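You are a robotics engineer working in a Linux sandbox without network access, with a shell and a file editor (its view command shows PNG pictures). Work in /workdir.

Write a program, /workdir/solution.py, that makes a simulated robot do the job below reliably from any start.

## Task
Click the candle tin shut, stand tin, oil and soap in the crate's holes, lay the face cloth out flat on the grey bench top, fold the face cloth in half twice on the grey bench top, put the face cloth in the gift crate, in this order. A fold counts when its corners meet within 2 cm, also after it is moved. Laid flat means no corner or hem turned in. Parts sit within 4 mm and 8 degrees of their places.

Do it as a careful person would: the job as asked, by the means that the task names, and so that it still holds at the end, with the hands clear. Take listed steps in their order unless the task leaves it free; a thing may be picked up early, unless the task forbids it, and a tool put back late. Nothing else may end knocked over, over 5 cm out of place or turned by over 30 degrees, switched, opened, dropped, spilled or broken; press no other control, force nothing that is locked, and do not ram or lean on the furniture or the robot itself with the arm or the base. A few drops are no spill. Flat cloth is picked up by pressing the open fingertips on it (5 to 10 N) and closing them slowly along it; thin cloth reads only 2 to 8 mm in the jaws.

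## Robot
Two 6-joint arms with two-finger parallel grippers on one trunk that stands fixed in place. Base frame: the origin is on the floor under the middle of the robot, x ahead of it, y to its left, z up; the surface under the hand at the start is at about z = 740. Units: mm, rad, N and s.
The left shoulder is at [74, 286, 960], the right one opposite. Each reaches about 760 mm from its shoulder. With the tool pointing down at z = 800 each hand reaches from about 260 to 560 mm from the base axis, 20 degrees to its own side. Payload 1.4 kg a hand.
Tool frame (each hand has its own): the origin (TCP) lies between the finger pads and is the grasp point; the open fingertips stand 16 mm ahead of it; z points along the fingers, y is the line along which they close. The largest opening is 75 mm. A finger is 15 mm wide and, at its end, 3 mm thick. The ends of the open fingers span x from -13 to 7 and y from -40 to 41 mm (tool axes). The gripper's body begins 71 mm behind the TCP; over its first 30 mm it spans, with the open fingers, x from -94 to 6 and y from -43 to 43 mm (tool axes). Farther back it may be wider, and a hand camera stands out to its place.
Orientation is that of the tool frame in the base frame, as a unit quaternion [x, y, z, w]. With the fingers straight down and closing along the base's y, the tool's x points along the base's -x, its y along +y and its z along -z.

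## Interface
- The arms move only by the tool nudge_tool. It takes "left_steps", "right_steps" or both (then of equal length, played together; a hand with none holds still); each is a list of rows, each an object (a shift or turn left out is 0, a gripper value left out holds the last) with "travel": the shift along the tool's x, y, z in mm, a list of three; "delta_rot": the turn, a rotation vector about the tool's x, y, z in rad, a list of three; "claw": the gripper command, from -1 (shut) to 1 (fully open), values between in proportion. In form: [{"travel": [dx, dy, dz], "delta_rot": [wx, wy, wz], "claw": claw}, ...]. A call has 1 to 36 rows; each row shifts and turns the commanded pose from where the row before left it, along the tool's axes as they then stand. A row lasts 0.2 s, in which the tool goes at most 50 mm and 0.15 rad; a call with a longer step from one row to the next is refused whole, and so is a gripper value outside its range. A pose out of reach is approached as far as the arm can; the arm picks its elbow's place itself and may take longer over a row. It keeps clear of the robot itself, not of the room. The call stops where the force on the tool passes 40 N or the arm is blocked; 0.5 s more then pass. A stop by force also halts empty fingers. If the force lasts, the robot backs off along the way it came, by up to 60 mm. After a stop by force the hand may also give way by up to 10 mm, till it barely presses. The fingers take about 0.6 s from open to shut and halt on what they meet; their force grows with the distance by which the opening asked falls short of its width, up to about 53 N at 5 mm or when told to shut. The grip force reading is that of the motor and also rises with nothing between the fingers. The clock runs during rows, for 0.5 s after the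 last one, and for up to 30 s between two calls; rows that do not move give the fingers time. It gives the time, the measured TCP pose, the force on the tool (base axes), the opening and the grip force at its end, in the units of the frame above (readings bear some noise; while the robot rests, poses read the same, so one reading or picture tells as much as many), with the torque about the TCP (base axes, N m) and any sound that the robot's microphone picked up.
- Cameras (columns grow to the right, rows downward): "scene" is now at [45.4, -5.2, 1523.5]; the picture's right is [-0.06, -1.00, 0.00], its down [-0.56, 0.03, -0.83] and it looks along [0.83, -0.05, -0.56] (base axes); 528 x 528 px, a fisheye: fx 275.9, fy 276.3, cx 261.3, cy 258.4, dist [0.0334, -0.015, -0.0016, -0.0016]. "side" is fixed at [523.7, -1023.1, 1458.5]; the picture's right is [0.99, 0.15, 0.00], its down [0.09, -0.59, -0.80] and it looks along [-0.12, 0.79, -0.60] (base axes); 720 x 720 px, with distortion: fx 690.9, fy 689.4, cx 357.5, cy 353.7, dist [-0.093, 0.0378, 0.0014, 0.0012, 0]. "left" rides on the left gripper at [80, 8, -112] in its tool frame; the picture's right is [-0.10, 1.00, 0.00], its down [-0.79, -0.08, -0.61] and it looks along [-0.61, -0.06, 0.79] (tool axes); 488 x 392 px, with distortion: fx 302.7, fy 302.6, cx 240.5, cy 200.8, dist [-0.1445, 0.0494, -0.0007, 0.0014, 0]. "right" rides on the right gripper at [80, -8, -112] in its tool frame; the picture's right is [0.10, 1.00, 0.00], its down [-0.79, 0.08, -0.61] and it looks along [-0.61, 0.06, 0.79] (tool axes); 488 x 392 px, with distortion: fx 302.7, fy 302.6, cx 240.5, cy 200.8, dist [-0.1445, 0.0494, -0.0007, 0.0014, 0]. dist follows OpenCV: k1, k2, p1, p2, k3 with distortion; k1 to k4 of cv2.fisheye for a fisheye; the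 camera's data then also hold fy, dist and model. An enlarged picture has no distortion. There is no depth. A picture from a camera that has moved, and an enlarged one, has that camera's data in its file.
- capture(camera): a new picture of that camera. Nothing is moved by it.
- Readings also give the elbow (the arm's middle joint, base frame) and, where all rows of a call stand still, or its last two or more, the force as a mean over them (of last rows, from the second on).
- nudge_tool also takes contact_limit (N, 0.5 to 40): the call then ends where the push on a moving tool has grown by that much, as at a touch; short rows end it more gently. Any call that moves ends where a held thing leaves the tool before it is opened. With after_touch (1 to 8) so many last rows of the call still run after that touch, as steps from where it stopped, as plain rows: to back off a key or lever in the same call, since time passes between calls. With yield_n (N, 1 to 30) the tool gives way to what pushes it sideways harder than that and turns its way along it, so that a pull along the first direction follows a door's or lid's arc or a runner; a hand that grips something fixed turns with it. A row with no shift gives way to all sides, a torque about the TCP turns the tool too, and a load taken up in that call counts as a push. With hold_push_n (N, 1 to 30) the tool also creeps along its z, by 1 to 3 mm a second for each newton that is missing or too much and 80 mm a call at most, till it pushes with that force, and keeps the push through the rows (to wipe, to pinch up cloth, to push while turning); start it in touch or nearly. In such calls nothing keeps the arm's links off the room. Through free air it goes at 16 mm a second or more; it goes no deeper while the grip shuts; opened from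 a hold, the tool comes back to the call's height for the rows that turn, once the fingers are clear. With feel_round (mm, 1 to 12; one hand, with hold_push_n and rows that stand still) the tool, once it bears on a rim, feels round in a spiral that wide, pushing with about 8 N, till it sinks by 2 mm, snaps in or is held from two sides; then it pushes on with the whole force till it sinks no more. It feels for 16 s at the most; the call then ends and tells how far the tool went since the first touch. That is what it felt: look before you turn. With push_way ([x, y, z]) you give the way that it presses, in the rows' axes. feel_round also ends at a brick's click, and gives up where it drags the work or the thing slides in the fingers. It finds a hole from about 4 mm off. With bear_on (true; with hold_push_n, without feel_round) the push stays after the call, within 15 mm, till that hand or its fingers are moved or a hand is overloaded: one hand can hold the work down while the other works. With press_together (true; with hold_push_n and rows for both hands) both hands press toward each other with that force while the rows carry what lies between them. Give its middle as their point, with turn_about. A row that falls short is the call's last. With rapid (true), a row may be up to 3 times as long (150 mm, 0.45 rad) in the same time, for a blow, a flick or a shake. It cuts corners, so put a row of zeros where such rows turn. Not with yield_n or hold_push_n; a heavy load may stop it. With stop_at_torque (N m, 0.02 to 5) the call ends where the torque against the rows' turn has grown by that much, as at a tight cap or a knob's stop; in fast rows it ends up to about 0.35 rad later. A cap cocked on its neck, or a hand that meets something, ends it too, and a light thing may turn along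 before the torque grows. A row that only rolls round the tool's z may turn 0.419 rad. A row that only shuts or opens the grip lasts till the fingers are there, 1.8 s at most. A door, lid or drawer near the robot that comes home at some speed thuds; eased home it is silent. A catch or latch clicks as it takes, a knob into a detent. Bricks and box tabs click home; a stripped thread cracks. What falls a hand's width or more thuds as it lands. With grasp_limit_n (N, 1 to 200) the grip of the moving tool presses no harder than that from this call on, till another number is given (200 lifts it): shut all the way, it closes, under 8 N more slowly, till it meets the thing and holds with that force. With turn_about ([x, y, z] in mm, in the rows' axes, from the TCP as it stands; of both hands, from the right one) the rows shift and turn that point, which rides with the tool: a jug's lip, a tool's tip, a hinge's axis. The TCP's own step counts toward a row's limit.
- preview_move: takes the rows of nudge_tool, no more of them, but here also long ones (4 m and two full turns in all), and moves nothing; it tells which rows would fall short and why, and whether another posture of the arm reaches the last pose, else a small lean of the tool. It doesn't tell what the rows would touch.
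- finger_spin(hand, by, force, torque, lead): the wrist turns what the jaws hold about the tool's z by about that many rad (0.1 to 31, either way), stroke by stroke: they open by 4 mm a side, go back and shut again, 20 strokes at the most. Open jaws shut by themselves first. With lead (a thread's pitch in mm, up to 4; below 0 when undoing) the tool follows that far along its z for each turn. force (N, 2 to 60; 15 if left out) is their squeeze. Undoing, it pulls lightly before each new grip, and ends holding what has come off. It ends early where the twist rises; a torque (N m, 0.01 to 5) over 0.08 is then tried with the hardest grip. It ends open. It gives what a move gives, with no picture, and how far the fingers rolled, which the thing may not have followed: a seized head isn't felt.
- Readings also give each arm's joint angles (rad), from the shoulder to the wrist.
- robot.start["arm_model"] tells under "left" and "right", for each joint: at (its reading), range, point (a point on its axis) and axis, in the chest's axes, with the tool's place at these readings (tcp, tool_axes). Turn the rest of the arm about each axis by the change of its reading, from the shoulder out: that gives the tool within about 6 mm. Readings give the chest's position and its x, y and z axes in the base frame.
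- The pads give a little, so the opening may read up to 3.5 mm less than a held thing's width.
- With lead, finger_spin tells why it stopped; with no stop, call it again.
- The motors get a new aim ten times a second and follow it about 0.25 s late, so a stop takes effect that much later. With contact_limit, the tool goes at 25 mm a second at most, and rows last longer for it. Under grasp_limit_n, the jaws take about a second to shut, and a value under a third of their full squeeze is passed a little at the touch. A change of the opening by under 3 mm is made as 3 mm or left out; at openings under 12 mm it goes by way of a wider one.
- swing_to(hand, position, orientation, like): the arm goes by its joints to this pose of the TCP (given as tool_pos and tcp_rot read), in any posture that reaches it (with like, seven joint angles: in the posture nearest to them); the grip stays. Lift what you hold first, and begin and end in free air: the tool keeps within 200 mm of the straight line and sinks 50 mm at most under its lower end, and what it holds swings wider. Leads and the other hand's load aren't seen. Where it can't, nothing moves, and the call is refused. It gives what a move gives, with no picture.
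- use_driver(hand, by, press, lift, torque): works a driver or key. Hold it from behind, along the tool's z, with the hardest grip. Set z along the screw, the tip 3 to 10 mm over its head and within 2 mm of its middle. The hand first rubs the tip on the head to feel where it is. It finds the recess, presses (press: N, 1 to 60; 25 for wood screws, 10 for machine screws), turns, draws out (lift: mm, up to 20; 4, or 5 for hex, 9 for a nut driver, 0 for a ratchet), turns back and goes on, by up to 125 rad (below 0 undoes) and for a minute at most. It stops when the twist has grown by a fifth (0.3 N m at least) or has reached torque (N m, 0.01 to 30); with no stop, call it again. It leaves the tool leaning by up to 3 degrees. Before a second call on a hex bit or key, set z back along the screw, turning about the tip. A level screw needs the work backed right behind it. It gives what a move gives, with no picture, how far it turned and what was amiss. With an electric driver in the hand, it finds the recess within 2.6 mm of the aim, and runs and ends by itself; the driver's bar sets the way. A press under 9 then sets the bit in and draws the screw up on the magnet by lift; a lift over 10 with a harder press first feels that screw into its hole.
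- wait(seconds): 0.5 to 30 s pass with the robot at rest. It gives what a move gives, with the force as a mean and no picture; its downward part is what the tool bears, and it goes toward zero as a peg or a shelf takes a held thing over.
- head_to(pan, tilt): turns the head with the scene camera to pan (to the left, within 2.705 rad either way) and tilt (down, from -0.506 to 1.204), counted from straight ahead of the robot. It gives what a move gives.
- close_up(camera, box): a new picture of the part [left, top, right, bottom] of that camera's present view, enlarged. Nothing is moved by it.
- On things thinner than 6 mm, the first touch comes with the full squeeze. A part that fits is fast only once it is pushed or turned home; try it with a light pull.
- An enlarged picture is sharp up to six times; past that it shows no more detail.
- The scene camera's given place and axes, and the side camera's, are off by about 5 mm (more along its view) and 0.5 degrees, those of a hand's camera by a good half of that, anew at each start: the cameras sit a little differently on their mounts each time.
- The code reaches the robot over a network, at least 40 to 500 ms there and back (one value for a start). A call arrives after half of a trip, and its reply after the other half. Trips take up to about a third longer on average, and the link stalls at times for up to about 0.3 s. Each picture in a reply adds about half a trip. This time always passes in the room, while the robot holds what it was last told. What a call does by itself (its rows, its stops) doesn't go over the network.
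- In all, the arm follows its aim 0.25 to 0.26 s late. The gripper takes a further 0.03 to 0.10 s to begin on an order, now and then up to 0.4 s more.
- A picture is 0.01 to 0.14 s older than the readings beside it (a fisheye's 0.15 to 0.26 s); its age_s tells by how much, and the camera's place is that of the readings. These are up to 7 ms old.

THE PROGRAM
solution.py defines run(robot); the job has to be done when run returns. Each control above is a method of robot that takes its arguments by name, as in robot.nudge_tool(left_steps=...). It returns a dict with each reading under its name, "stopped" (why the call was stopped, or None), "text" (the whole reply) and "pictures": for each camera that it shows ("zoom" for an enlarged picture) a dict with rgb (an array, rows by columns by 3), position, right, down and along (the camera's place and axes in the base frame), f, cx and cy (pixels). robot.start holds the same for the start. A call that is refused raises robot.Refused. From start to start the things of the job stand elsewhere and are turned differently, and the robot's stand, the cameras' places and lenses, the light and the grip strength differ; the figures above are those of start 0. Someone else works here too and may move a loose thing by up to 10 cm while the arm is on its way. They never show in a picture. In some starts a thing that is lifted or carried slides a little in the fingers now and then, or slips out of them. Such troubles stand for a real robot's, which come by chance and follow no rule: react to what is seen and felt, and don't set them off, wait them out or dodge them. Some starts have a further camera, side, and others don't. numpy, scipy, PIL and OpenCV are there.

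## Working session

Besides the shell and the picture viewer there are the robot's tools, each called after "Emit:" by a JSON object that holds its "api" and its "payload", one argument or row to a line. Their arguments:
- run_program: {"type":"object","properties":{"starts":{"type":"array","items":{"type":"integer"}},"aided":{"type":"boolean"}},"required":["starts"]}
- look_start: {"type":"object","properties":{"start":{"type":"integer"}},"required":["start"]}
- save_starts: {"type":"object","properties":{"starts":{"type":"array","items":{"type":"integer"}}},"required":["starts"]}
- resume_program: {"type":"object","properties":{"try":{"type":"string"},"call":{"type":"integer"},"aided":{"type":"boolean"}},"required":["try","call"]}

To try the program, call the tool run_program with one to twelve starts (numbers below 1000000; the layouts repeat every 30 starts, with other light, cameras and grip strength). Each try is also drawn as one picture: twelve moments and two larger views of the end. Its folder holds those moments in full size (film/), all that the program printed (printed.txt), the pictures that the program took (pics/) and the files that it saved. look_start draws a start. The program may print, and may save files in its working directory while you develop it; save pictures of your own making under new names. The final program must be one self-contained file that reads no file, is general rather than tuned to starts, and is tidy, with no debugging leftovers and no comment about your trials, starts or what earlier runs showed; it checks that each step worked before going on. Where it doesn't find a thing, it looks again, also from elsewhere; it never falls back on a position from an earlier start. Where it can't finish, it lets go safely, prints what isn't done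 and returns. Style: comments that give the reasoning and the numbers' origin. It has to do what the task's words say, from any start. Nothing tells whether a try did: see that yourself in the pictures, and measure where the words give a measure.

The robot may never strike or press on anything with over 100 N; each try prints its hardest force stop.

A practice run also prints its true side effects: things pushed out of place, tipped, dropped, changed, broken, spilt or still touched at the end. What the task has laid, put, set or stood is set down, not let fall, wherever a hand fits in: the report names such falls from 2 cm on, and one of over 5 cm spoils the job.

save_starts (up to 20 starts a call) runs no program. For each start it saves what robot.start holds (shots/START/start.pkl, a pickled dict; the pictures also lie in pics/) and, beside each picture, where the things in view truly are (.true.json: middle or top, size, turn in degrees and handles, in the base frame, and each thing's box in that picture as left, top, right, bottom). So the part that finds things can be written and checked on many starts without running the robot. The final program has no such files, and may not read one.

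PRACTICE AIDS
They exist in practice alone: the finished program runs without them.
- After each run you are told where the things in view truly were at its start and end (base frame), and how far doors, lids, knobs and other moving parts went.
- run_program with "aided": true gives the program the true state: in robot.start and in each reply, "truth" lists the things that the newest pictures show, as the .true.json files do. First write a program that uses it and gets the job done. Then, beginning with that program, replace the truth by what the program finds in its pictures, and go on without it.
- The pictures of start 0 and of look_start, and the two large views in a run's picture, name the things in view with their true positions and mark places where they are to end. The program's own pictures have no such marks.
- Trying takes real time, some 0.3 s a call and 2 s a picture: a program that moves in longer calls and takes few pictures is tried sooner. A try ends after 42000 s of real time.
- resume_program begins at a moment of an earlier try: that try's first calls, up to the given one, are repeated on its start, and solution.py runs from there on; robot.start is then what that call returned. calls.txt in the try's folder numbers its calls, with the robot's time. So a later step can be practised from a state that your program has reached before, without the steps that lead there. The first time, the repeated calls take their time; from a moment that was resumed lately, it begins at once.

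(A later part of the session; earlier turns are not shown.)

View /workdir/dev/m1.png

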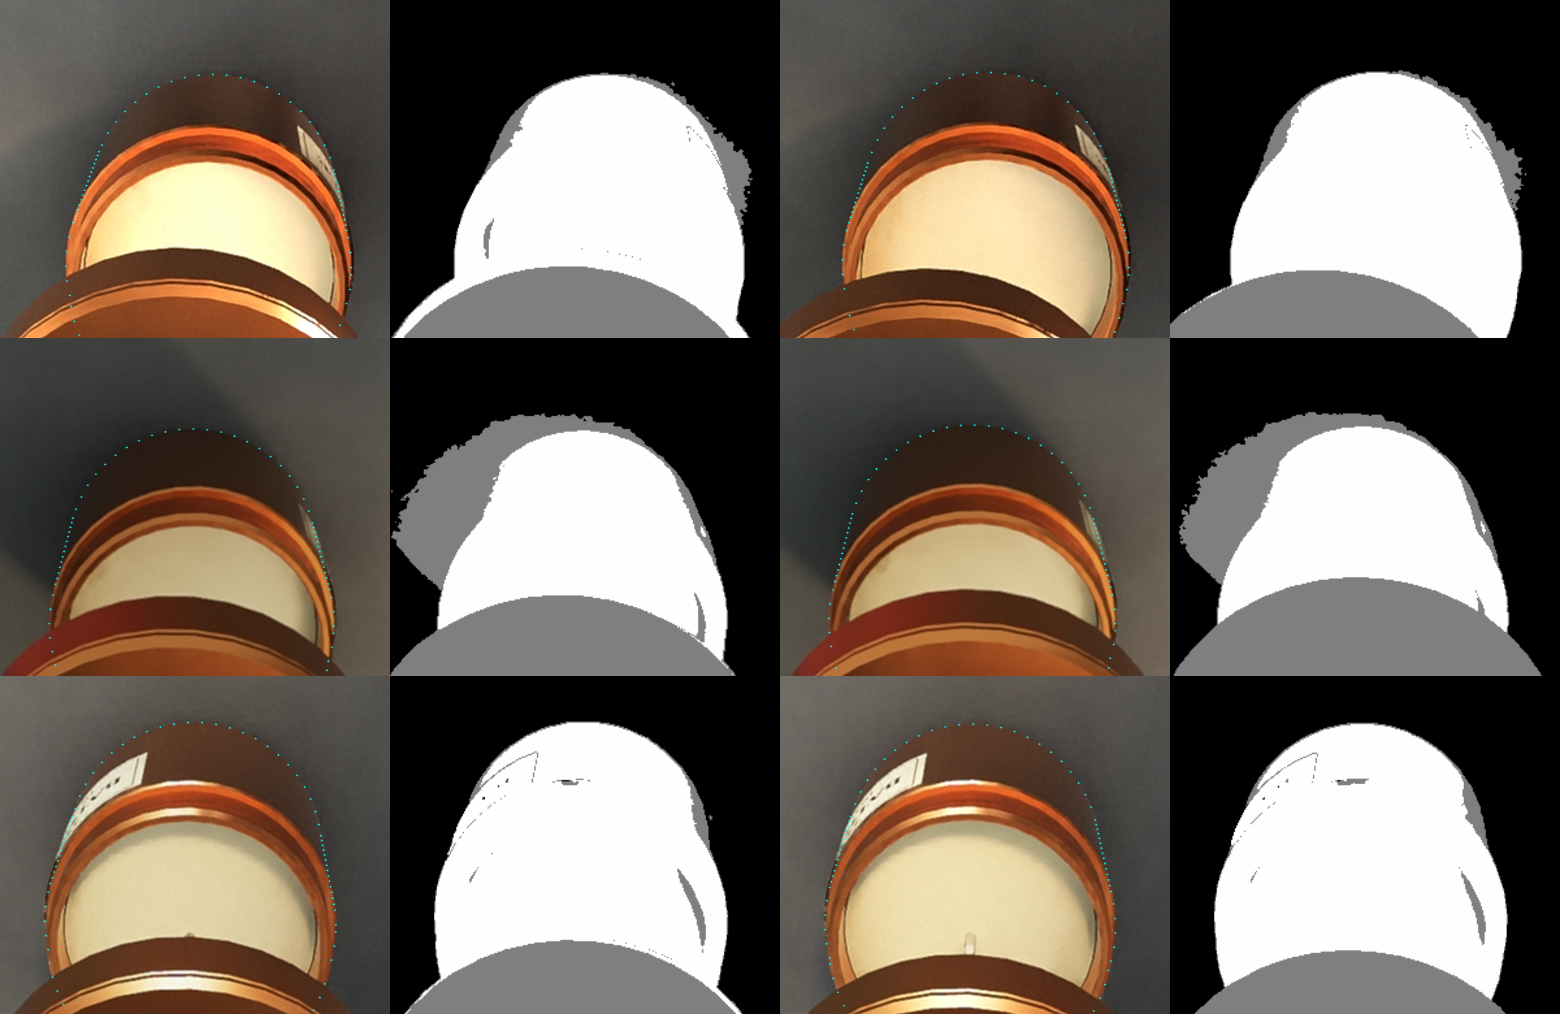

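```bash
cd /workdir && cat src/55_cloth_sight.py src/60_cloth_moves.py
```

```text
# -------------------------------------------------------- seeing the cloth
CLOTH = 296.0                       # the length of its side, measured lying flat
LAYER = 6.0                         # how much each layer adds to a stack's height

# A corner of the outline: its place, the directions of the two edges that leave it (the cloth lies
# anticlockwise of the first), their angle, how much it looks like a real one, and where it is on the rim.
Corner = namedtuple("Corner", "xy first second angle merit index")


def fitted_line(points):
    centre = points.mean(0)
    return centre, np.linalg.svd(points - centre, full_matrices=False)[2][0]


def crossing(a, b):
    return a[0] + a[1] * cross2(b[0] - a[0], b[1]) / (cross2(a[1], b[1]) + 1e-9)


def cloth_mask(view):
    """The cloth's pixels; they end where its colour has fallen to half."""
    pink = view.mask("pink") & view.over_bench(120)
    found, labels = blobs(cv2.morphologyEx(pink.astype(np.uint8), cv2.MORPH_OPEN, np.ones((3, 3))))
    if not found or found[0][0] < 60:
        raise Trouble("the cloth is not to be seen")
    pink, strength = labels == found[0][2], view.tones[1]
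    nearby = cv2.dilate(np.minimum(strength, np.median(strength[pink])) * pink, np.ones((5, 5)))
    found, labels = blobs(pink & (strength > 0.5 * nearby))
    return labels == found[0][2]


def border(mask):
    """The smoothed outline of a mask's largest part."""
    contours = cv2.findContours(mask.astype(np.uint8), cv2.RETR_EXTERNAL, cv2.CHAIN_APPROX_NONE)[0]
    return gaussian_filter1d(max(contours, key=len)[:, 0].astype(float), 1.5, axis=0, mode="wrap")


class Outline:
    """The cloth in plan, for a stack of so many layers. `rim` runs anticlockwise round it, a point
    every 2 mm. Its foot lies where the picture's outline, cast on its bottom and on its top, overlaps."""

    def __init__(self, view, layers=1, floor=TABLE):
        self.view, self.mask = view, cloth_mask(view)
        contour = border(self.mask)
        self.whole = view.within(contour, 2).all()
        casts = [view.on_level(contour, floor + z)[:, :2] for z in (1, layers * LAYER - 1)]
        low = casts[0].min(0) - 5
        shape = np.ceil(np.minimum(casts[0].max(0) + 5 - low, 1000) * 2).astype(int)[::-1]
        foot, top = [cv2.fillPoly(np.zeros(shape, np.uint8), [np.int32((cast - low) * 16)], 1, shift=3) for cast in casts]
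        rim = border(foot & top) / 2 + low
        twice = cross2(rim, np.roll(rim, -1, 0))
        self.area = abs(twice.sum()) / 2
        self.centre = twice @ (rim + np.roll(rim, -1, 0)) / (3 * twice.sum())
        self.rim = along_loop(rim if twice.sum() > 0 else rim[::-1], 2.0)[0]

    def solids(self):
        (x, y), size, yaw = cv2.minAreaRect(self.rim.astype(np.float32))
        half = np.array(size) / 2
        return [solid(standing((x, y), np.radians(yaw)), (-half[0], half[0]), (-half[1], half[1]), (0, 45))]

    def along(self, first, last):
        return self.rim[np.arange(first, last + 1) % len(self.rim)]

    @cached_property
    def relief(self):
        """How fast the shade changes within the cloth (a share per mm); zero where it lies flat."""
        scale = self.view.scale(at_height(self.centre, TABLE))
        inner = (depth_in(self.mask) > 3 * scale).astype(np.float32)
        shade = np.log(self.view.tones[2] + 0.05)
        shade = cv2.GaussianBlur(shade * inner, (0, 0), 2 * scale) / (cv2.GaussianBlur(inner, (0, 0), 2 * scale) + 1e-6)
        return np.hypot(*np.gradient(shade)) * scale * (depth_in(self.mask) > 5 * scale)

    def roughness(self, xy, radius):
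        around = xy + np.concatenate([ring(r, 0, n=24)[:, :2] for r in np.arange(3, radius, 3)])
        return np.percentile(self.view.sample(self.relief, self.view.pixels(at_height(around, TABLE + LAYER))), 95)

    @cached_property
    def corners(self):
        """A real corner is pointed, has straight edges, and mostly lies flat; a fold's end is round."""
        ahead, behind = np.roll(self.rim, -11, 0) - self.rim, np.roll(self.rim, 11, 0) - self.rim
        bend = wrap(bearing(ahead) - bearing(-behind))
        peaks = (bend > 0.6) & (bend >= np.max([np.roll(bend, k) for k in range(-10, 11)], 0))
        found = []
        for i in np.nonzero(peaks)[0]:
            sides = [self.along(i + 4, i + 20), self.along(i - 20, i - 4)[::-1]]
            lines = [fitted_line(side) for side in sides]
            first, second = [way * np.sign(way @ (side[-1] - side[0])) for (_, way), side in zip(lines, sides)]
            angle, apex = (bearing(second) - bearing(first)) % (2 * np.pi), crossing(*lines)
            near = self.along(i - 6, i + 6)
            point = near[np.argmin(near @ unit(first + second))]
            blunt = norm(apex - point) * np.sin(angle / 2)
            wavy = max(cross2(side - centre, way).std() for side, (centre, way) in zip(sides, lines))
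            rough = self.roughness(point + 30 * unit(first + second), 28)
            merit = norm(point - self.centre) / 60 - blunt / 3 - wavy / 2 - min(rough / 0.03, 1) - 4 * max(angle - 1.7, 0)
            found.append(Corner(point + 1.5 * unit(apex - point), first, second, angle, merit, i))
            DEBUG.setdefault("feat", {})[i] = (blunt, wavy, rough)  #D
        return found

    @cached_property
    def quad(self):
        """Where on the rim its four outermost corners are, anticlockwise."""
        yaw = np.radians(cv2.minAreaRect(self.rim.astype(np.float32))[2])
        return np.argmax(heading(yaw + np.pi / 4 + np.arange(4) * np.pi / 2) @ self.rim.T, 1)

    def edge(self, first, last):
        """The rim between two of its points."""
        return self.along(first, first + (last - first) % len(self.rim))

    @cached_property
    def edges(self):
        return [self.edge(a, b) for a, b in zip(self.quad, np.roll(self.quad, -1))]

    @cached_property
    def sides(self):
        return np.array([norm(edge[-1] - edge[0]) for edge in self.edges])

    def lies_flat(self, slack=14):
        """A corner or hem turned in, or a pleat, would shorten a side or cost area."""
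        points = self.rim[self.quad]
        square = [any(norm(c.xy - p) < 8 and abs(c.angle - np.pi / 2) < 0.3 for c in self.corners) for p in points]
        return (self.whole and all(square) and self.area > 0.96 * CLOTH ** 2 and self.sides.min() > CLOTH - slack
                and abs(norm(points[0] - points[2]) - norm(points[1] - points[3])) < 2 * slack)


def look_at_cloth(rig, layers=1, floor=TABLE):
    """The cloth's outline, with both arms out of the way."""
    rig.park()
    rig.note(rig.robot.wait(seconds=0.5))
    rough = Outline(rig.overview())
    low, high = rough.rim.min(0), rough.rim.max(0)
    outline = Outline(rig.close_view(at_height((low + high) / 2, TABLE), norm(rough.rim - (low + high) / 2).max() + 45),
                      layers, floor)
    rig.cloth = outline.solids()
    show_cloth(rig, outline)  #D
    return outline


def lying_corner(view, guess, ahead, aside, top=LAYER):
    """Where a corner that lies on the bench is, within 25 mm of a guess. `ahead` and `aside` point out
    of the cloth across its two edges, and `top` is its thickness. A hidden edge stays as guessed."""
    mask, corner, steps = cloth_mask(view), np.array(guess, float), np.arange(-25, 25, 0.5)
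    for out, along in ((ahead, aside), (aside, ahead)) * 2:
        # An edge that faces the camera shows its foot against the bench, one that faces away its top.
        z = TABLE + (1.0 if (view.eye[:2] - corner) @ out > 0 else top)
        across = corner - np.arange(6, 34, 3)[:, None, None] * along + steps[:, None] * out
        pixels = view.pixels(at_height(across, z))
        cloth = view.sample(mask, pixels) > 0.5
        bench = (view.sample(view.screened, pixels) == 0) & view.within(pixels) & ~cloth
        ends = [np.nonzero(row)[0][-1] for row in cloth if row.any()]
        ends = [k for k, row in zip(ends, bench[cloth.any(1)]) if row[k + 1:k + 7].sum() == 6]
        if len(ends) >= 3:
            corner += out * np.median(steps[ends[:5]])
    return corner


# ------------------------------------------------------ carrying the cloth
# Most work on the cloth is one kind of move: pinch it, lift it, and draw it down onto a site.
# The pinches ride in a frame whose x points from them to the cloth's body.

# Its place in that frame, at the start and once the cloth hangs, the hand's possible orientations
# in it (each with a cost), and the opening to begin with: 30 mm gathers one layer, 60 mm all.
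Pinch = namedtuple("Pinch", "at spread grips opening")
Hold = namedtuple("Hold", "pinch R")
HOVER = 75.0
GRIPPED = 1.2                       # empty jaws read under 1 mm, cloth 2 mm or more
RELEASE = 30.0                      # an opening that frees four layers
QUARTER = np.pi / 2


def closing_along(line, cost=0.0):
    return [(tool(line + QUARTER), cost), (tool(line - QUARTER), cost)]


def fingertips(T):
    return T[..., :3, 3] + FINGERTIP * T[..., :3, 2]


def reaching(arm, tips, R, free=1.0, swing=0.0, step=0.04):
    """Poses with the fingertips at `tips`, swung outward from the orientation R as the reach needs
    (else by `swing`), and their cost, which is infinite out of reach. Unless `free`, the jaws stay level."""
    hinge, jaws = at_height(heading(bearing(tips - arm_base(arm.side)) - np.pi / 2), 0), R[..., 1]
    level = jaws * (jaws * hinge).sum(-1, keepdims=True)
    swings = np.arange(-0.32, 1.3, step)
    R = rotmat(unit(level + np.asarray(free)[..., None] * (hinge - level))[..., None, :] * swings[:, None]) @ R[..., None, :, :]
    T = pose(tips[..., None, :] - FINGERTIP * R[..., 2] + 6 * abs(R[..., 2:, 0]) * UP, R)      # the tip is 12 mm wide
    lowest = apply(T, [(100, 0, -105), (-94, 45, -56), (-94, -45, -56)])[..., 2].min(-1)     # camera and body
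    cost = np.where((arm.slack(T) > 0.1) & (lowest > TABLE + 18), abs(swings - np.asarray(swing)[..., None]), np.inf)
    return np.take_along_axis(T, cost.argmin(-1)[..., None, None, None], -3)[..., 0, :, :], cost.min(-1)


def stations(frame, rows):
    """Poses from rows of x, height, yaw and the angle by which the fingers point towards +x."""
    x, height, yaw, over = np.array([tuple(row) + (0, 0)[:4 - len(row)] for row in rows], float).T
    return frame[..., None, :, :] @ pose(np.c_[x, 0 * x, height], turn(2, yaw) @ turn(1, -over))


def course(start, lift, site, lay):
    """Frames in small steps up from the start and down onto the site, and how many lead up to over the site."""
    keys = np.concatenate([stations(start, lift), stations(site, lay)])
    pieces = [between(A, B, int(rows_needed(A, B, 22)) + 1) for A, B in zip(keys, keys[1:])]
    return np.concatenate(pieces), sum(map(len, pieces[:len(lift)]))


def holding(arm, frames, at, R, free=1.0, swing=0.0, step=0.04):
    """The poses and costs of a hand that rides in the frames."""
    tips = (frames @ np.concatenate([at_height(at, 0), np.ones(np.shape(at)[:-1] + (1,))], -1)[..., None])[..., :3, 0]
    swing = swing * np.minimum((tips[..., 2] - TABLE) / 250, 1)
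    return reaching(arm, tips, frames[..., :3, :3] @ R, free, swing, step)


def downward(arms):
    """Straight down in the tools' axes, as a way to push. Two hands share one."""
    return unit(-sum(arm.T[2, :3] for arm in arms)).tolist()


def closing(arms):
    """Gripper commands that shut the fingers slowly, by 5 mm a row."""
    return [claw_for(w) for w in np.r_[np.arange(max(arm.opening for arm in arms) - 5, 8, -5), 0]]


def free_sites(rig, footprint, run, count=900):
    """Frames on the bench in which the points of `footprint` lie on it, clear of its edges, of
    the things and of the robot's shoulder plate, which would hide them. `run` are points that the
    hanging cloth passes."""
    rng, n = np.random.default_rng(2), 40000
    sites = rig.bench @ pose(at_height(rng.uniform(-BENCH, BENCH, (n, 2)), 0), turn(2, rng.uniform(-np.pi, np.pi, n)))
    sites = sites[np.min([norm(sites[:, :2, 3] - arm_base(side)[:2]) for side in (1, -1)], 0) < 720]
    for points, edge in ((footprint, 14), (run, -25)):
        sites = sites[(BENCH - abs(apply(inv(rig.bench) @ sites, at_height(points, 0))[..., :2])).min((1, 2)) > edge]
    for points, plate in ((footprint, 45), (run, 25)):
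        spots = apply(sites, at_height(np.vstack([points, along_loop(np.array(points, float), 30)[0]]), 10))
        sites = sites[((distance(spots + 120 * UP, OWN_BODY) > plate)
                       & (distance(spots, rig.things() + [rig.wall()]) > 22)).all(-1)]
    return sites[:count]


class Carry:
    """A planned move of the cloth: which hand holds where, and the poses that it goes through."""

    def __init__(self, rig, holds, start, lift, site, lay, swing=0.0):
        self.rig, self.holds, self.start, self.site = rig, holds, start, site
        self.frames, self.top = course(start, [(0, 8)] + lift, site, lay)
        progress = np.clip(np.arange(len(self.frames)) / self.top, 0, 1)[:, None]
        free = np.maximum.accumulate(np.clip((self.frames[:, 2, 3] - TABLE - 15) / 60, 0, 1))
        self.tracks, self.down, self.feasible = {}, {}, True
        for arm, (pinch, R) in holds.items():
            at = pinch.at + progress ** 3 * np.subtract(pinch.spread, pinch.at)
            self.tracks[arm], cost = holding(arm, self.frames, at, R, free, swing)
            # Hands that lean towards each other come in from their own sides.
            at = pinch.at - np.outer([40, 15, 0], R[:2, 2])
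            self.down[arm], reach = holding(arm, stations(start, [(0, HOVER), (0, 35), (0, 0)]), at, R,
                                            np.array([1, 0.3, 0]))
            self.feasible &= np.isfinite(cost.sum() + reach.sum())

    def clear(self):
        """Whether the arms keep clear of everything but the bench."""
        rig = self.rig
        ways = {arm: np.concatenate([self.down[arm], self.tracks[arm][::2], self.tracks[arm][-1:]]) for arm in self.holds}
        for arm, way in ways.items():
            other, solids = rig.other(arm), rig.things() + [rig.wall()]
            beside = ways.get(other, np.broadcast_to(other.rest, way.shape))
            for part, opening in ((slice(3), self.holds[arm].pinch.opening), (slice(3, None), 36.0)):
                if rig.room(arm, way[part], opening, beside[part], solids).min() < 7:
                    return False
        return True

    def pinch(self):
        """Presses the open fingertips on the cloth and closes them along it, as the task says.
        A miss is tried again, a little wider and firmer."""
        rig, arms = self.rig, list(self.holds)
        for attempt in range(3):
            opening = min(self.holds[arms[0]].pinch.opening + 5 * attempt, WIDE_OPEN)
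            push = dict(hold_push_n=(8 if opening < 50 else 9) + attempt)
            rig.move({arm: [self.down[arm][1], shifted(self.down[arm][2], UP * (5 + opening / 7))] for arm in arms},
                     16, opening)
            trace(rig, "down")  #D
            settle = 5
            for _ in range(4):      # cloth that slips under a fingertip may end the call early
                if not rig.still(arms, [None] * settle + closing(arms), push_way=downward(arms), **push)["stopped"]:
                    break
                settle = 0
            for arm in arms:  #D
                log("pinch", attempt, opening, arm.name, fmt(arm.T), "off", fingertips(arm.T) - fingertips(self.down[arm][2]), "w", arm.opening, arm.force)  #D
            arms = [arm for arm in arms if arm.opening < GRIPPED]
            if not arms:
                return
            rig.move({arm: shifted(arm.T, UP * 15) for arm in arms}, 10)
        raise Trouble("the cloth could not be pinched")

    def follow(self, first, last):
        """Goes along a part of the tracks; after a stop, on from the nearest pose. Cloth that one
        hand loses early is put back, so that it keeps its shape."""
        for _ in range(4):
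            stopped = self.rig.move({arm: track[first:last] for arm, track in self.tracks.items()}, 30)
            first += np.argmin(sum(norm(track[first:last, :3, 3] - arm.T[:3, 3]) for arm, track in self.tracks.items()))
            lost = [arm.opening < GRIPPED for arm in self.holds]
            if any(lost) and first < self.top:
                self.rig.move({arm: track[first::-1] for arm, track in self.tracks.items()}, 30)
            if all(lost) or any(lost) and first < self.top:
                raise Trouble("the cloth slipped out")
            if not stopped:
                return
        raise Trouble("the cloth could not be carried on")

    def let_go(self, drift=(0, 0, 0), opening=36.0):
        """Opens the fingers while they drift on, apart and up, which draws out what the pinches had gathered."""
        rig, tracks = self.rig, {}
        for arm in self.holds:
            outward = unit(arm.T[:3, 3] - rig.other(arm).T[:3, 3]) * (1, 1, 0) * (len(self.holds) - 1)
            by = np.array(drift) @ [self.site[:3, 0], outward, UP] + UP * abs(arm.T[2, 1]) * opening / 2
            keys = [arm.T]
            for tips in fingertips(arm.T) + np.array([by, by + 20 * UP, by + HOVER * UP + 20 * outward]):
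                T, cost = reaching(arm, tips, keys[-1][:3, :3])
                keys.append(shifted(T, tips - fingertips(T)) if cost < 0.35 else keys[-1])
            tracks[arm] = np.concatenate([between(A, B, n) for A, B, n in zip(keys, keys[1:], (6, 3, 4))])
        rig.play(tracks, [claw_for(w) for w in np.linspace(max(arm.opening for arm in tracks) + 5, opening, 5)])

    def run(self, drift=(0, 0, 0), opening=36.0, aim=lambda: None):
        self.rig.travel({arm: down[0] for arm, down in self.down.items()}, max(h.pinch.opening for h in self.holds.values()))
        try:
            self.pinch()
            trace(self.rig, "pinched")  #D
            self.follow(0, 5)       # a poor pinch fails on the first centimetres
            self.follow(5, len(self.frames))
            aim()
            trace(self.rig, "laid")  #D
        finally:
            self.let_go(drift, opening)


def plan_carry(rig, start, pinches, lift, sites, costs, lay, swing=0.0):
    """The cheapest clear Carry, or None. `lift` is its way up from the frame `start`, `lay` its way
    down onto one of the sites, each of which has a cost of its own."""
    near, far = stations(start, [(0, 0), lift[-1]]), stations(sites, [lay[0], lay[-1]])
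    plans = []
    for arms in permutations(rig.arms, len(pinches)):
        choices = []
        for arm, pinch in zip(arms, pinches):
            options = []
            for R, penalty in pinch.grips:
                first = holding(arm, near, pinch.at, R, np.array([0, 1]), swing)[1]
                if np.isfinite(first.sum()):
                    last = holding(arm, far, pinch.spread, R, 1.0, swing, 0.16)[1]
                    options.append((Hold(pinch, R), penalty + first[0] + last @ (0.3, 1)))
            choices.append(options)
        for chosen in product(*choices):
            total = costs + sum(cost for _, cost in chosen)
            if len(arms) == 2:      # the left hand stays on the left, or nearly
                left = np.sign(arms[0].side * pinches[0].at[1])
                across = np.minimum(left * sites[:, 1, 1], left * start[1, 1])
                total = total + np.where(across < -0.35, np.inf, np.maximum(-across, 0))
            best = np.argsort(total)[:np.isfinite(total).sum()]
            plans += [(total[i], dict(zip(arms, [hold for hold, _ in chosen])), sites[i])
                      for i in best[[k * k for k in range(10) if k * k < len(best)]]]
    for total, holds, site in sorted(plans, key=lambda plan: plan[0])[:60]:
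        carry = Carry(rig, holds, start, lift, site, lay, swing)
        if carry.feasible and carry.clear():
            carry.cost = total
            return carry


class Scoop(Carry):
    """A move of the folded cloth, held by its faces. A pinch from above rolls its layers against
    each other; here the hand leans far over and its lower finger slides under the edge instead."""

    def __init__(self, rig, arm, R, start, opening, lean, slide):
        self.rig, self.arm, self.R, self.start, self.opening = rig, arm, R, start, opening
        self.holds = {arm: None}
        self.gape = (opening / 2 + 3) * heading(lean)       # from the lower fingertip to midway between both
        self.way_in = self.riding(stations(start, [tuple(tip + self.gape) + (0, lean)
                                                   for tip in np.array([(-30, 70), (-14, 6), (slide, 0)])]))
        self.shut = (slide + self.gape[0], self.gape[1], 0, lean)

    def riding(self, frames):
        T = frames @ pose(-FINGERTIP * self.R[:, 2], self.R)
        return shifted(T, 6 * abs(T[..., 2:3, 0]) * UP)      # the tip is 12 mm wide

    def lead(self, lift, site, lay):
        """Plans the way on from the grip."""
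        self.frames, self.top = course(self.start, lift, site, lay)
        self.site, self.tracks = site, {self.arm: self.riding(self.frames)}
        return self

    def way_out(self, T):
        back = np.sign(0.1 - T[:3, 2] @ self.site[:3, 0]) * self.site[:3, 0]
        return shifted(T, np.array([0 * UP, 22 * back + 14 * UP, 40 * back + 60 * UP]))

    def ways(self):
        track = self.tracks[self.arm]
        return (self.way_in, self.opening), (track[::2], 8.0), (self.way_out(track[-1]), RELEASE)

    def slack(self):
        return min(self.arm.slack(way).min() for way, _ in self.ways())

    def clear(self):
        rig, arm = self.rig, self.arm
        for way, opening in self.ways():
            hand = arm.hand(opening)
            if (rig.room(arm, way, opening, rig.other(arm).rest, rig.things() + [rig.wall()]).min() < 3
                    or gap(moved_spheres(way, hand[hand[:, 2] < -20]), rig.furniture()).min() < 3):
                return False
        return True

    def pinch(self):
        rig, arm = self.rig, self.arm
        rig.travel({arm: self.way_in[0]}, self.opening)
        rig.move({arm: self.way_in[1]}, 16)
        by = (self.way_in[2] - self.way_in[1])[:3, 3] * (1, 1, 0)
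        track = np.concatenate([[arm.T] * 6, between(arm.T, shifted(arm.T, by), int(norm(by) / 4.5))])
        trace(rig, "down")  #D
        rig.play({arm: track}, hold_push_n=2.0, push_way=downward([arm]))
        trace(rig, "slid")  #D
        rig.still([arm], closing([arm]))
        if arm.opening < GRIPPED:
            raise Trouble("the cloth's edge could not be taken up")

    def let_go(self):
        """Opens the fingers and draws them out backward."""
        arm, way = self.arm, self.way_out(self.arm.T)
        track = np.concatenate([[arm.T] * 4] + [between(A, B, 4) for A, B in zip(way, way[1:])])
        self.rig.play({arm: track}, [claw_for(w) for w in np.linspace(min(arm.opening + 5, RELEASE), RELEASE, 4)])


def plan_scoop(rig, start, sites, lift, lay, opening, lean, slide):
    """The clear Scoop that keeps its joints the farthest from their stops, or None."""
    plans = []
    for arm, way, tilt in product(rig.arms, (QUARTER, -QUARTER), (-0.2, 0, 0.25, 0.5, 0.75)):
        def scoop():
            return Scoop(rig, arm, tool(way, tilt), start, opening, lean, slide)
        if arm.slack(scoop().way_in).min() > 0.08:
            for site in sites:
                plan = scoop().lead([scoop().shut] + lift, site, lay)
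                plan.cost = 0.3 * abs(tilt) - min(plan.slack(), 0.4)
                plans += [plan] * int(plan.slack() > 0.08)
    return next((plan for plan in sorted(plans, key=lambda plan: plan.cost) if plan.clear()), None)


def cheapest(plans):
    return min(filter(None, plans), key=lambda carry: carry.cost, default=None)


def stroke(rig, spot, by, level, push=2.5):
    """Slides the top layer, which lies `level` above the bench, with the tips of the shut fingers."""
    tips = at_height([spot, spot, spot + by, spot + by], TABLE + level + np.array([55, 3, 3, 55]))
    plans = []
    for arm, swerve in product(rig.arms, np.arange(-1.6, 1.7, 0.4)):
        way, cost = reaching(arm, tips, tool(bearing(tips[0] - arm_base(arm.side)) + swerve))
        if np.isfinite(cost.sum()) and rig.room(arm, way, 0.0, rig.other(arm).rest, rig.things() + [rig.wall()]).min() > 4:
            plans.append((cost[1] + 0.1 * abs(swerve) + norm(arm.T[:3, 3] - tips[0]) / 3000, arm, way))
    if not plans:
        raise Trouble("no hand can stroke the cloth there")
    _, arm, way = min(plans, key=lambda plan: plan[0])
    rig.travel({arm: way[0]}, 0.0)
    rig.move({arm: way[1]}, 16)
    end = shifted(arm.T, at_height(by, 0))
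    track = np.concatenate([[arm.T] * 4, between(arm.T, end, int(norm(by) / 4) + 2), [end]])
    rig.play({arm: track}, hold_push_n=push, push_way=downward([arm]))
    log("stroke", arm.name, "by", by, "went", fingertips(arm.T) - tips[1], arm.force)  #D
    rig.move({arm: [shifted(arm.T, UP * 15), way[3]]}, 15)
```

```bash
cd /workdir && cat src/65_cloth_work.py dev/c10.py
```

```text
# ---------------------------------------------------- laying the cloth flat
SQUARE = [(-15, -150), (285, -150), (285, 150), (-15, 150)]        # the flat cloth, from its held hem
INSET = 13.0            # a pinch this far from a hem has its outer finger on the bench beside it
UNROLL = (12, 3, 4)     # the drift with which such a pinch is let go


def pair_costs(rig, frames, free):
    """What it costs the two hands to hold a hem that runs through each frame."""
    return sum(np.min([holding(arm, frames, (0, 132 * arm.side), R, free, 0.0, 0.08)[1] for R, _ in closing_along(0)], 0)
               for arm in rig.arms)


def flat_sites(rig):
    """Places for the flat cloth, and their costs: those of folding it there, away from the robot."""
    sites = free_sites(rig, SQUARE, [(350, -150), (350, 150)], 3000)
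    frames = np.array([sites @ pose([135, 0, 0], turn(2, k * QUARTER)) for k in range(4)])
    frames = frames[np.argmax(frames[..., 0, 0], 0), np.arange(len(sites))]
    costs = pair_costs(rig, frames @ pose([-125, 0, 0]), 0.0) + pair_costs(rig, frames @ pose([115, 0, 0]), 1.0)
    costs += 3 * abs(yaw_of(frames) + 0.1) + norm(frames[:, :2, 3] - (400, 180)) / 60
    best = np.argsort(costs)[:min(np.isfinite(costs).sum(), 700)]
    if not len(best):
        raise Trouble("there is no room on the bench for the cloth within both hands' reach")
    return sites[best], costs[best]


def corner_spot(corner, hem, reach):
    """Where to pinch a corner, next to its edge `hem`, with fingertips that stand within `reach`."""
    inward = np.array([-hem[1], hem[0]]) * (1 if hem is corner.first else -1)
    if corner.angle < 1.1:          # a narrow tip is simply taken between the fingers
        return corner.xy + (reach + 8) * hem + 12 * inward
    return corner.xy + reach * (hem / np.tan(min(corner.angle, 2.0) / 2) + inward)


def hem_pairs(outline):
    """Pairs of corners with what may be a hem between them, each with its merit. One of them may
    be turned under: that still opens the cloth far enough to show a better hem."""
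    pairs = []
    for a, b in permutations(outline.corners, 2):
        length, edge = norm(b.xy - a.xy), outline.edge(a.index, b.index)
        bow = abs(cross2(edge - a.xy, unit(b.xy - a.xy))).max()
        if CLOTH - 90 < length < CLOTH + 15 and bow < 38:
            merit = np.clip(sorted((a.merit, b.merit)), -1, 2.5) @ (0.6, 0.4)
            if outline.area > 0.8 * CLOTH ** 2:
                merit -= abs(a.angle - QUARTER) + abs(b.angle - QUARTER)
            pairs.append((merit - bow / 25 - max(CLOTH - 15 - length, 0) / 50, a, b))
    return pairs


def plan_hem_lay(rig, outline, a, b, sites, costs, across=0.2):
    """Both hands take a hem by its corners, let the cloth hang and draw it out over the bench."""
    opening = 38.0 if outline.area > 0.8 * CLOTH ** 2 else 33.0
    spots = [corner_spot(a, a.first, opening / 2 + 5), corner_spot(b, b.second, opening / 2 + 5)]
    start = standing(np.mean(spots, 0), bearing(spots[1] - spots[0]) + QUARTER)
    half = norm(spots[1] - spots[0]) / 2
    # The ridge that a pinch raises takes some cloth; wrinkles in the hem give some back.
    wide = half - 8 + np.clip((CLOTH - norm(b.xy - a.xy)) / 2, 0, 6)
    grips = closing_along(0) + closing_along(QUARTER, across)       # it buckles badly on the bias
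    pinches = [Pinch((0, side * half), (0, side * wide), grips, opening) for side in (1, -1)]
    # The hands travel farther than they sink, so that the cloth is drawn taut behind them.
    lay = [(325, 330), (320, 285), (265, 240), (185, 160), (110, 82), (55, 30), (22, 10), (0, 2)]
    return plan_carry(rig, start, pinches, [(5, 40), (60, 180), (90, 320)],
                      sites, costs + 0.5 * (sites[:, 0, 0] > 0), lay, 0.6)


def plan_turn_over(rig, a, b, sites, costs):
    """Takes a hem of the open cloth and lays it out upside down. The hem's flap then lies on top,
    where it unrolls by itself, and the next hem to be taken is the other one."""
    start = edge_frame(a.xy, b.xy) @ pose([INSET, 0, 0])
    half = norm(b.xy - a.xy) / 2 - 16
    pinches = [Pinch((0, side * half), (0, side * (half + 2)), closing_along(0), 36.0) for side in (1, -1)]
    lay = [(-315, 320), (-310, 275), (-255, 230), (-178, 155), (-105, 82), (-52, 36), (-20, 20), (0, 14)]
    sites = sites @ pose([29, 0, 0], turn(2, np.pi))
    swerve = abs(wrap(yaw_of(sites) - yaw_of(start)))
    return plan_carry(rig, start, pinches, [(5, 40), (50, 180), (60, 315)], sites, costs + 0.5 * swerve, lay, 0.3)


def plan_corner_lay(rig, corner, home, askew):
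    """One hand lets the cloth hang from a corner. Drawn out sideways from there it lies doubled
    along its diagonal, as a triangle with two hems free."""
    inward = unit(corner.first + corner.second)
    start = standing(corner.xy + 29 * inward, bearing(inward))
    grips = closing_along(QUARTER, askew) + closing_along(QUARTER / 2, 0.5) + closing_along(-QUARTER / 2, 0.5)
    plans = []
    for side in (1, -1):        # the side of the track on which the triangle's apex comes to lie
        sites = free_sites(rig, [(-20, 0), (255, 125 * side), (385, -135 * side)], [(440, -70), (440, 70)], 3000)
        costs = norm(apply(sites, [(200, 0, 0)])[:, 0, :2] - home) / 100 + 1 - side * sites[:, :2, 1] @ unit(home)
        best, yaw = np.argsort(costs)[:200], -side * QUARTER
        lay = [(420, 410, yaw), (420, 350, yaw), (330, 220, yaw), (220, 110, 0.9 * yaw), (100, 35, 0.7 * yaw), (0, 8, 0.5 * yaw)]
        plans.append(plan_carry(rig, start, [Pinch((0, 0), (0, 0), grips, 36.0)],
                                [(5, 40), (60, 200), (100, 400)], sites[best], costs[best], lay))
    return cheapest(plans)


def smooth_corners(rig, outline):
    """Strokes the ends of the shortest hem apart, where pinches have left it wrinkled."""
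    k = np.argmin(outline.sides)
    points = np.roll(outline.rim[outline.quad], -k, 0)
    for corner, other, beyond in (points[[0, 1, 3]], points[[1, 0, 2]]):
        out = unit(corner - other)
        stroke(rig, corner - 14 * out + 12 * unit(beyond - corner), out * ((CLOTH - outline.sides[k]) / 2 + 4), LAYER)


def lay_flat(rig, rng):
    """Lays the cloth out again and again until it is seen to lie flat: by a hem if one shows, else
    by a corner. A little chance in the choice keeps it from repeating a move that leads nowhere."""
    sites, costs = flat_sites(rig)
    home, last, stuck, area = apply(sites[0], (135, 0, 0))[:2], np.zeros(2), 0, 0.0
    smoothed = missed = False
    for _ in range(16):
        outline = look_at_cloth(rig)
        if outline.lies_flat():
            return outline
        budget()  #D
        smoothed = not smoothed and outline.lies_flat(40)
        stuck = stuck + 1 if abs(outline.area - area) < 0.08 * CLOTH ** 2 else 0
        area, carry = outline.area, None
        try:
            if smoothed:
                smooth_corners(rig, outline)
                continue
            opened, drift = area > 0.8 * CLOTH ** 2, (0, 14, 0)
            pairs = [(merit + rng.normal(0, 0.1 + 0.2 * min(stuck, 2)) - 2 * (norm((a.xy + b.xy) / 2 - last) < 90), a, b)
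                     for merit, a, b in hem_pairs(outline)]
            for merit, a, b in sorted(pairs, key=lambda pair: -pair[0])[:4]:
                if carry is None and opened and merit > -1.3:
                    carry = plan_turn_over(rig, a, b, sites, costs)
                    drift = UNROLL if carry else drift
                    log("turn over", a.xy, b.xy, merit, bool(carry))  #D
                if carry is None and merit > -1.3 and (stuck < 2 or opened):
                    carry = plan_hem_lay(rig, outline, a, b, sites, costs)
                    log("hem", a.xy, b.xy, merit, bool(carry))  #D
            # Hung from any point, the cloth's lowest point is a real corner: so the far end comes next.
            for corner in sorted(outline.corners, key=lambda c: rng.normal(0, 0.2) - c.merit + 2 * (norm(c.xy - last) < 60))[:5]:
                if carry is None:
                    carry, stuck = plan_corner_lay(rig, corner, home, 1.0 * missed), 0
                    log("corner", corner.xy, corner.merit, bool(carry))  #D
            if carry is None:
                break
            log_carry(carry)  #D
            carry.run(drift)
            last, missed = carry.site[:2, 3], False
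        except Trouble as trouble:
            log("trouble", trouble)  #D
            missed = not missed
    raise Trouble("the cloth would not lie flat")


# -------------------------------------------------------- folding the cloth

def middle_of(edge):
    return edge[np.argmin(abs(norm(edge - edge[0]) - norm(edge - edge[-1])))]


def tilted_along(line):
    """Grips whose jaws close along a line, at several tilts; the carry keeps the one it begins with."""
    return [(tool(line + way, tilt), 0.4 * abs(tilt)) for way in (QUARTER, -QUARTER) for tilt in (0, 0.25, 0.5, 0.7)]


def edge_frame(left, right):
    return standing((left + right) / 2, bearing(left - right) - QUARTER)


def near_first(outline):
    """The four corners, anticlockwise from the left end of the edge that is nearest to the robot."""
    return np.roll(outline.rim[outline.quad], -np.argmin([middle_of(edge)[0] for edge in outline.edges]), 0)


def plan_first_fold(rig, corners, drag, aside):
    """Draws the cloth so far towards the robot, then lifts its near hem over to the far one, in an
    arc so low that it drags no more. Held 60 mm high, the hem reaches 22 mm less far."""
    a, b, c, d = corners
    half = norm(a - b) / 2 - 16
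    pinches = [Pinch((0, y * half), (0, y * (half + 1)), tilted_along(0), 36.0) for y in (1, -1)]
    lift = [(0, 30), (min(22 - drag, 0), 60)] if drag else [(22, 30)]
    lift += [(62 - drag, 75), (110 - drag, 90)]
    return plan_carry(rig, edge_frame(a, b) @ pose([INSET, 0, 0]), pinches, lift,
                      (edge_frame(d, c) @ pose([-60 - drag, aside, 0]))[None], np.zeros(1), [(-62, 74), (-22, 43), (0, 18)])


def fold_once(rig, outline, aside=0.0, drift=UNROLL):
    """Both hands carry the near hem over to the far one. The pinch drags the cloth by a varying
    amount, so each hand looks at its far corner before it lets go."""
    a, b, c, d = corners = near_first(outline)
    ahead, left = edge_frame(d, c)[:2, :2].T
    # The second fold needs the strip's middle within about 450 mm, and all of it on the bench.
    room = min((apply(inv(rig.bench), at_height([a + d, b + c], 0) / 2)[:, 0].min() + BENCH[0] - 30)
               / (ahead @ rig.bench[:2, 0]), (c + d)[0] / 2 - 75 - 450)
    drags = [drag for drag in np.arange(min(room, 130), 25, -25)] + [0]
    carry, drag = next(((carry, drag) for drag in drags for carry in [plan_first_fold(rig, corners, drag, aside)] if carry),
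                       (None, 0))
    if carry is None:
        raise Trouble("the hands cannot fold the cloth where it lies")
    log("drag", drag)  #D

    def aim():
        misses = []
        for arm, corner in zip(rig.arms, (d, c)):
            view = rig.hand_view(arm)
            corner = lying_corner(view, corner - (11 + drag) * ahead, ahead, arm.side * left)
            save_view(rig, view, "f1_hand", corner=corner)  #D
            # The unrolled corner comes to lie 40 mm ahead of the fingertips and 15 mm outside them.
            misses.append(np.array([ahead, left]) @ (corner - fingertips(arm.T)[:2]) - (40, 15 * arm.side - aside))
        misses = np.array(misses)
        log("aim", misses.ravel())  #D
        sideways = misses[:, 1].mean()
        misses[:, 1] = sideways + np.clip(misses[:, 1] - sideways, -2, 2)       # the hem does not stretch
        rig.move({arm: shifted(arm.T, at_height(miss @ (ahead, left), 0)) for arm, miss in zip(rig.arms, misses)}, 5)

    watch(rig, carry, "f1", edge_frame(d, c) @ pose([-drag, 0, 0]), (a, b, c, d))  #D
    carry.run(drift, aim=aim)


def plan_second_fold(rig, outline, side, inside=70.0, slide=30.0):
    """Plans to carry the strip's left end (side +1) or right end (-1) over to the other. Gives the
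    plan, and the open corners at the end that is taken and at the other."""
    a, b, c, d = near_first(outline)
    taken, other = (d, c) if side > 0 else (c, d)
    hem = standing(taken, bearing(other - taken))
    start = hem @ pose([0, -side * inside, 0])
    site = start @ pose([norm(other - taken) - 25, 0, 0])
    for back in (0.6, 0.4, 0.2, 0.02):       # leaning back at the end, as far as the arm reaches
        plan = plan_scoop(rig, start, [site], *turning_over(norm(other - taken) - 25, back), 44.0, 1.05, slide)
        if plan:
            plan.back, plan.cost = back, plan.cost - back
            return plan, taken, other
    return None, taken, other


def turning_over(span, back):
    """The rows that lift a scooped edge, from 20 mm within it, and that lay it down upside down."""
    return ([(20, 26, 0, 1.05), (0.16 * span, 55, 0, 0.75), (0.32 * span, 88, 0, 0.2), (0.52 * span, 105, 0, -0.5 * back)],
            [(-0.28 * span, 86, 0, -back), (-0.1 * span, 52, 0, -back), (0, 28, 0, -back)])


def fold_again(rig, scoop, taken, other, side, slack=6.0):
    """The finger shoves the strip before it gets under, so it is drawn taut again, and where its
    other end then lies tells how much of it is within the jaws."""
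    arm, start = scoop.arm, scoop.start
    ahead, outward = start[:2, 0], side * start[:2, 1]
    watch(rig, scoop, "f2", standing(other, yaw_of(start)))  #D
    try:
        scoop.pinch()
        trace(rig, "shut")  #D
        lift, lay = turning_over(norm(other - taken) - 25, scoop.back)
        rig.move({arm: scoop.riding(stations(start, [(8, 24, 0, 1.05)]))}, 8, rest=1)
        trace(rig, "taut")  #D
        view = rig.close_view(at_height(other - 60 * ahead, TABLE), 150)
        corner = lying_corner(view, other - 10 * ahead, ahead, outward, 2 * LAYER)
        save_view(rig, view, "f2_head", corner=corner)  #D
        within = norm(other - taken) - (corner - fingertips(arm.T)[:2]) @ ahead
        log("within", within, "corner moved", np.array([ahead, outward]) @ (corner - other))  #D
        site = shifted(start, at_height(corner - taken - (within + slack) * ahead, 0))
        scoop.lead(lift, site, lay).follow(0, None)
        trace(rig, "laid")  #D
    finally:
        scoop.let_go()


def plan_stow(rig, outline, side, sites, inside=60.0, lean=1.05, hangs=(0.35, 0.7), push=0.0):
    """Takes the stack by its open end, which lies opposite to the side that was carried over. The
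    hand leans as far at the end, and comes as low, as the crate's walls let it."""
    a, b, c, d = near_first(outline)
    corner, folded = (c, b) if side > 0 else (d, a)
    start = standing(corner + inside * unit(folded - corner), bearing(folded - corner) - side * QUARTER)
    sites = [site @ pose([-48, -side * (75 - inside), 0]) for site in sites]
    for (last, level), hang in product(((0.7, 24), (0.5, 24), (0.7, 34), (0.5, 34), (0.3, 30), (0.5, 44)), hangs):
        lift = [(50, 55, 0, lean), (65, 125, 0, (lean + hang) / 2), (80, 215, 0, hang)]
        ahead = 45 * np.sin(hang) - 15          # how much farther ahead the leaning hand lets it hang
        lay = [(122 - ahead, 215, 0, hang), (122 - ahead, 175, 0, hang), (118 - ahead, 138, 0, hang),
               (85 - ahead / 2, 110, 0, (2 * hang + last) / 3), (45, 78, 0, last), (10 - push, level + 24, 0, last)]
        lay += [(-push, level + 6, 0, last)] * bool(push) + [(0, level, 0, last)]
        plan = plan_scoop(rig, start, sites, lift, lay, 50.0, lean, 38.0)
        if plan:
            plan.back = (last, level, hang)  #D
            return plan


def stow(rig, scoop):
    try:
        scoop.pinch()
        trace(rig, "shut")  #D
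        scoop.follow(0, scoop.top)
        trace(rig, "hung")  #D
        scoop.follow(scoop.top, None)
        trace(rig, "laid")  #D
    finally:
        scoop.let_go()
def cycle(rig,o,rng,n):
    side=DEBUG['side']=1; DEBUG['hand']=('f2 down','f2 laid','st down','st laid'); DEBUG['head']=('f2 laid',)
    fold_once(rig,o,aside=-5.); o=look_at_cloth(rig,2); trace(rig,'after'); cp(rig,'half%d'%n,idx=DEBUG['idx'])
    P=dict(inside=float(rng.choice([65,75])),slide=float(rng.choice([26,36]))); log('VAR2',P)
    plan,taken,other=plan_second_fold(rig,o,side,**P)
    if plan is None: return log('no second fold')
    fold_again(rig,plan,taken,other,side); o=look_at_cloth(rig,4); trace(rig,'after'); cp(rig,'quarter%d'%n,idx=DEBUG['idx'])
    C=true_corners(rig)[:,:2]
    if norm(C[:,None]-C).max()>45 and 'dry' not in DEBUG: return
    P=dict(inside=float(rng.choice([50,65])),lean=float(rng.choice([1.05,1.17])),push=float(rng.choice([0,18])),hangs=[(.35,.7),(.7,)][rng.integers(2)]); log('VAR3',P)
    plan=plan_stow(rig,o,side,[rig.places[CRATE]@pose(BAY,turn(2,k*QUARTER)) for k in range(4)],**P) if wall()>DEBUG['bay'] else None; inbay=bool(plan)
    if plan is None:
        sites=free_sites(rig,[(-95,-95),(95,-95),(95,95),(-95,95)],[(-130,0),(110,0)],3000); sites=sites[np.argsort(norm(sites[:,:2,3]-(440,0))/100+abs(yaw_of(sites)-1.))[:40:5]]
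        plan=plan_stow(rig,o,side,sites,**P)
    if plan is None: return log('no stow')
    watch(rig,plan,'st',plan.start); stow(rig,plan); o=look_at_cloth(rig,4,TABLE+5*inbay); trace(rig,'after'); log('inbay',inbay)
    return inbay
def run(robot):
    DEBUG['wall']=2800; DEBUG['bay']=1900
    if STATE: rig=restore(robot); rig.note(rig.robot.wait(seconds=.5)); rng=np.random.default_rng(0)
    else: rig=Rig(robot); survey(rig); place_items(rig); cp(rig,'cal'); rng=np.random.default_rng(variant('c10'))
    for n in range(4):
        o=lay_flat(rig,rng); cp(rig,'flat%d'%n)
        try:
            if cycle(rig,o,rng,n): break
        except Exception: log(traceback.format_exc()); DEBUG.pop('frame',0)
        if 'dry' in DEBUG: break
```

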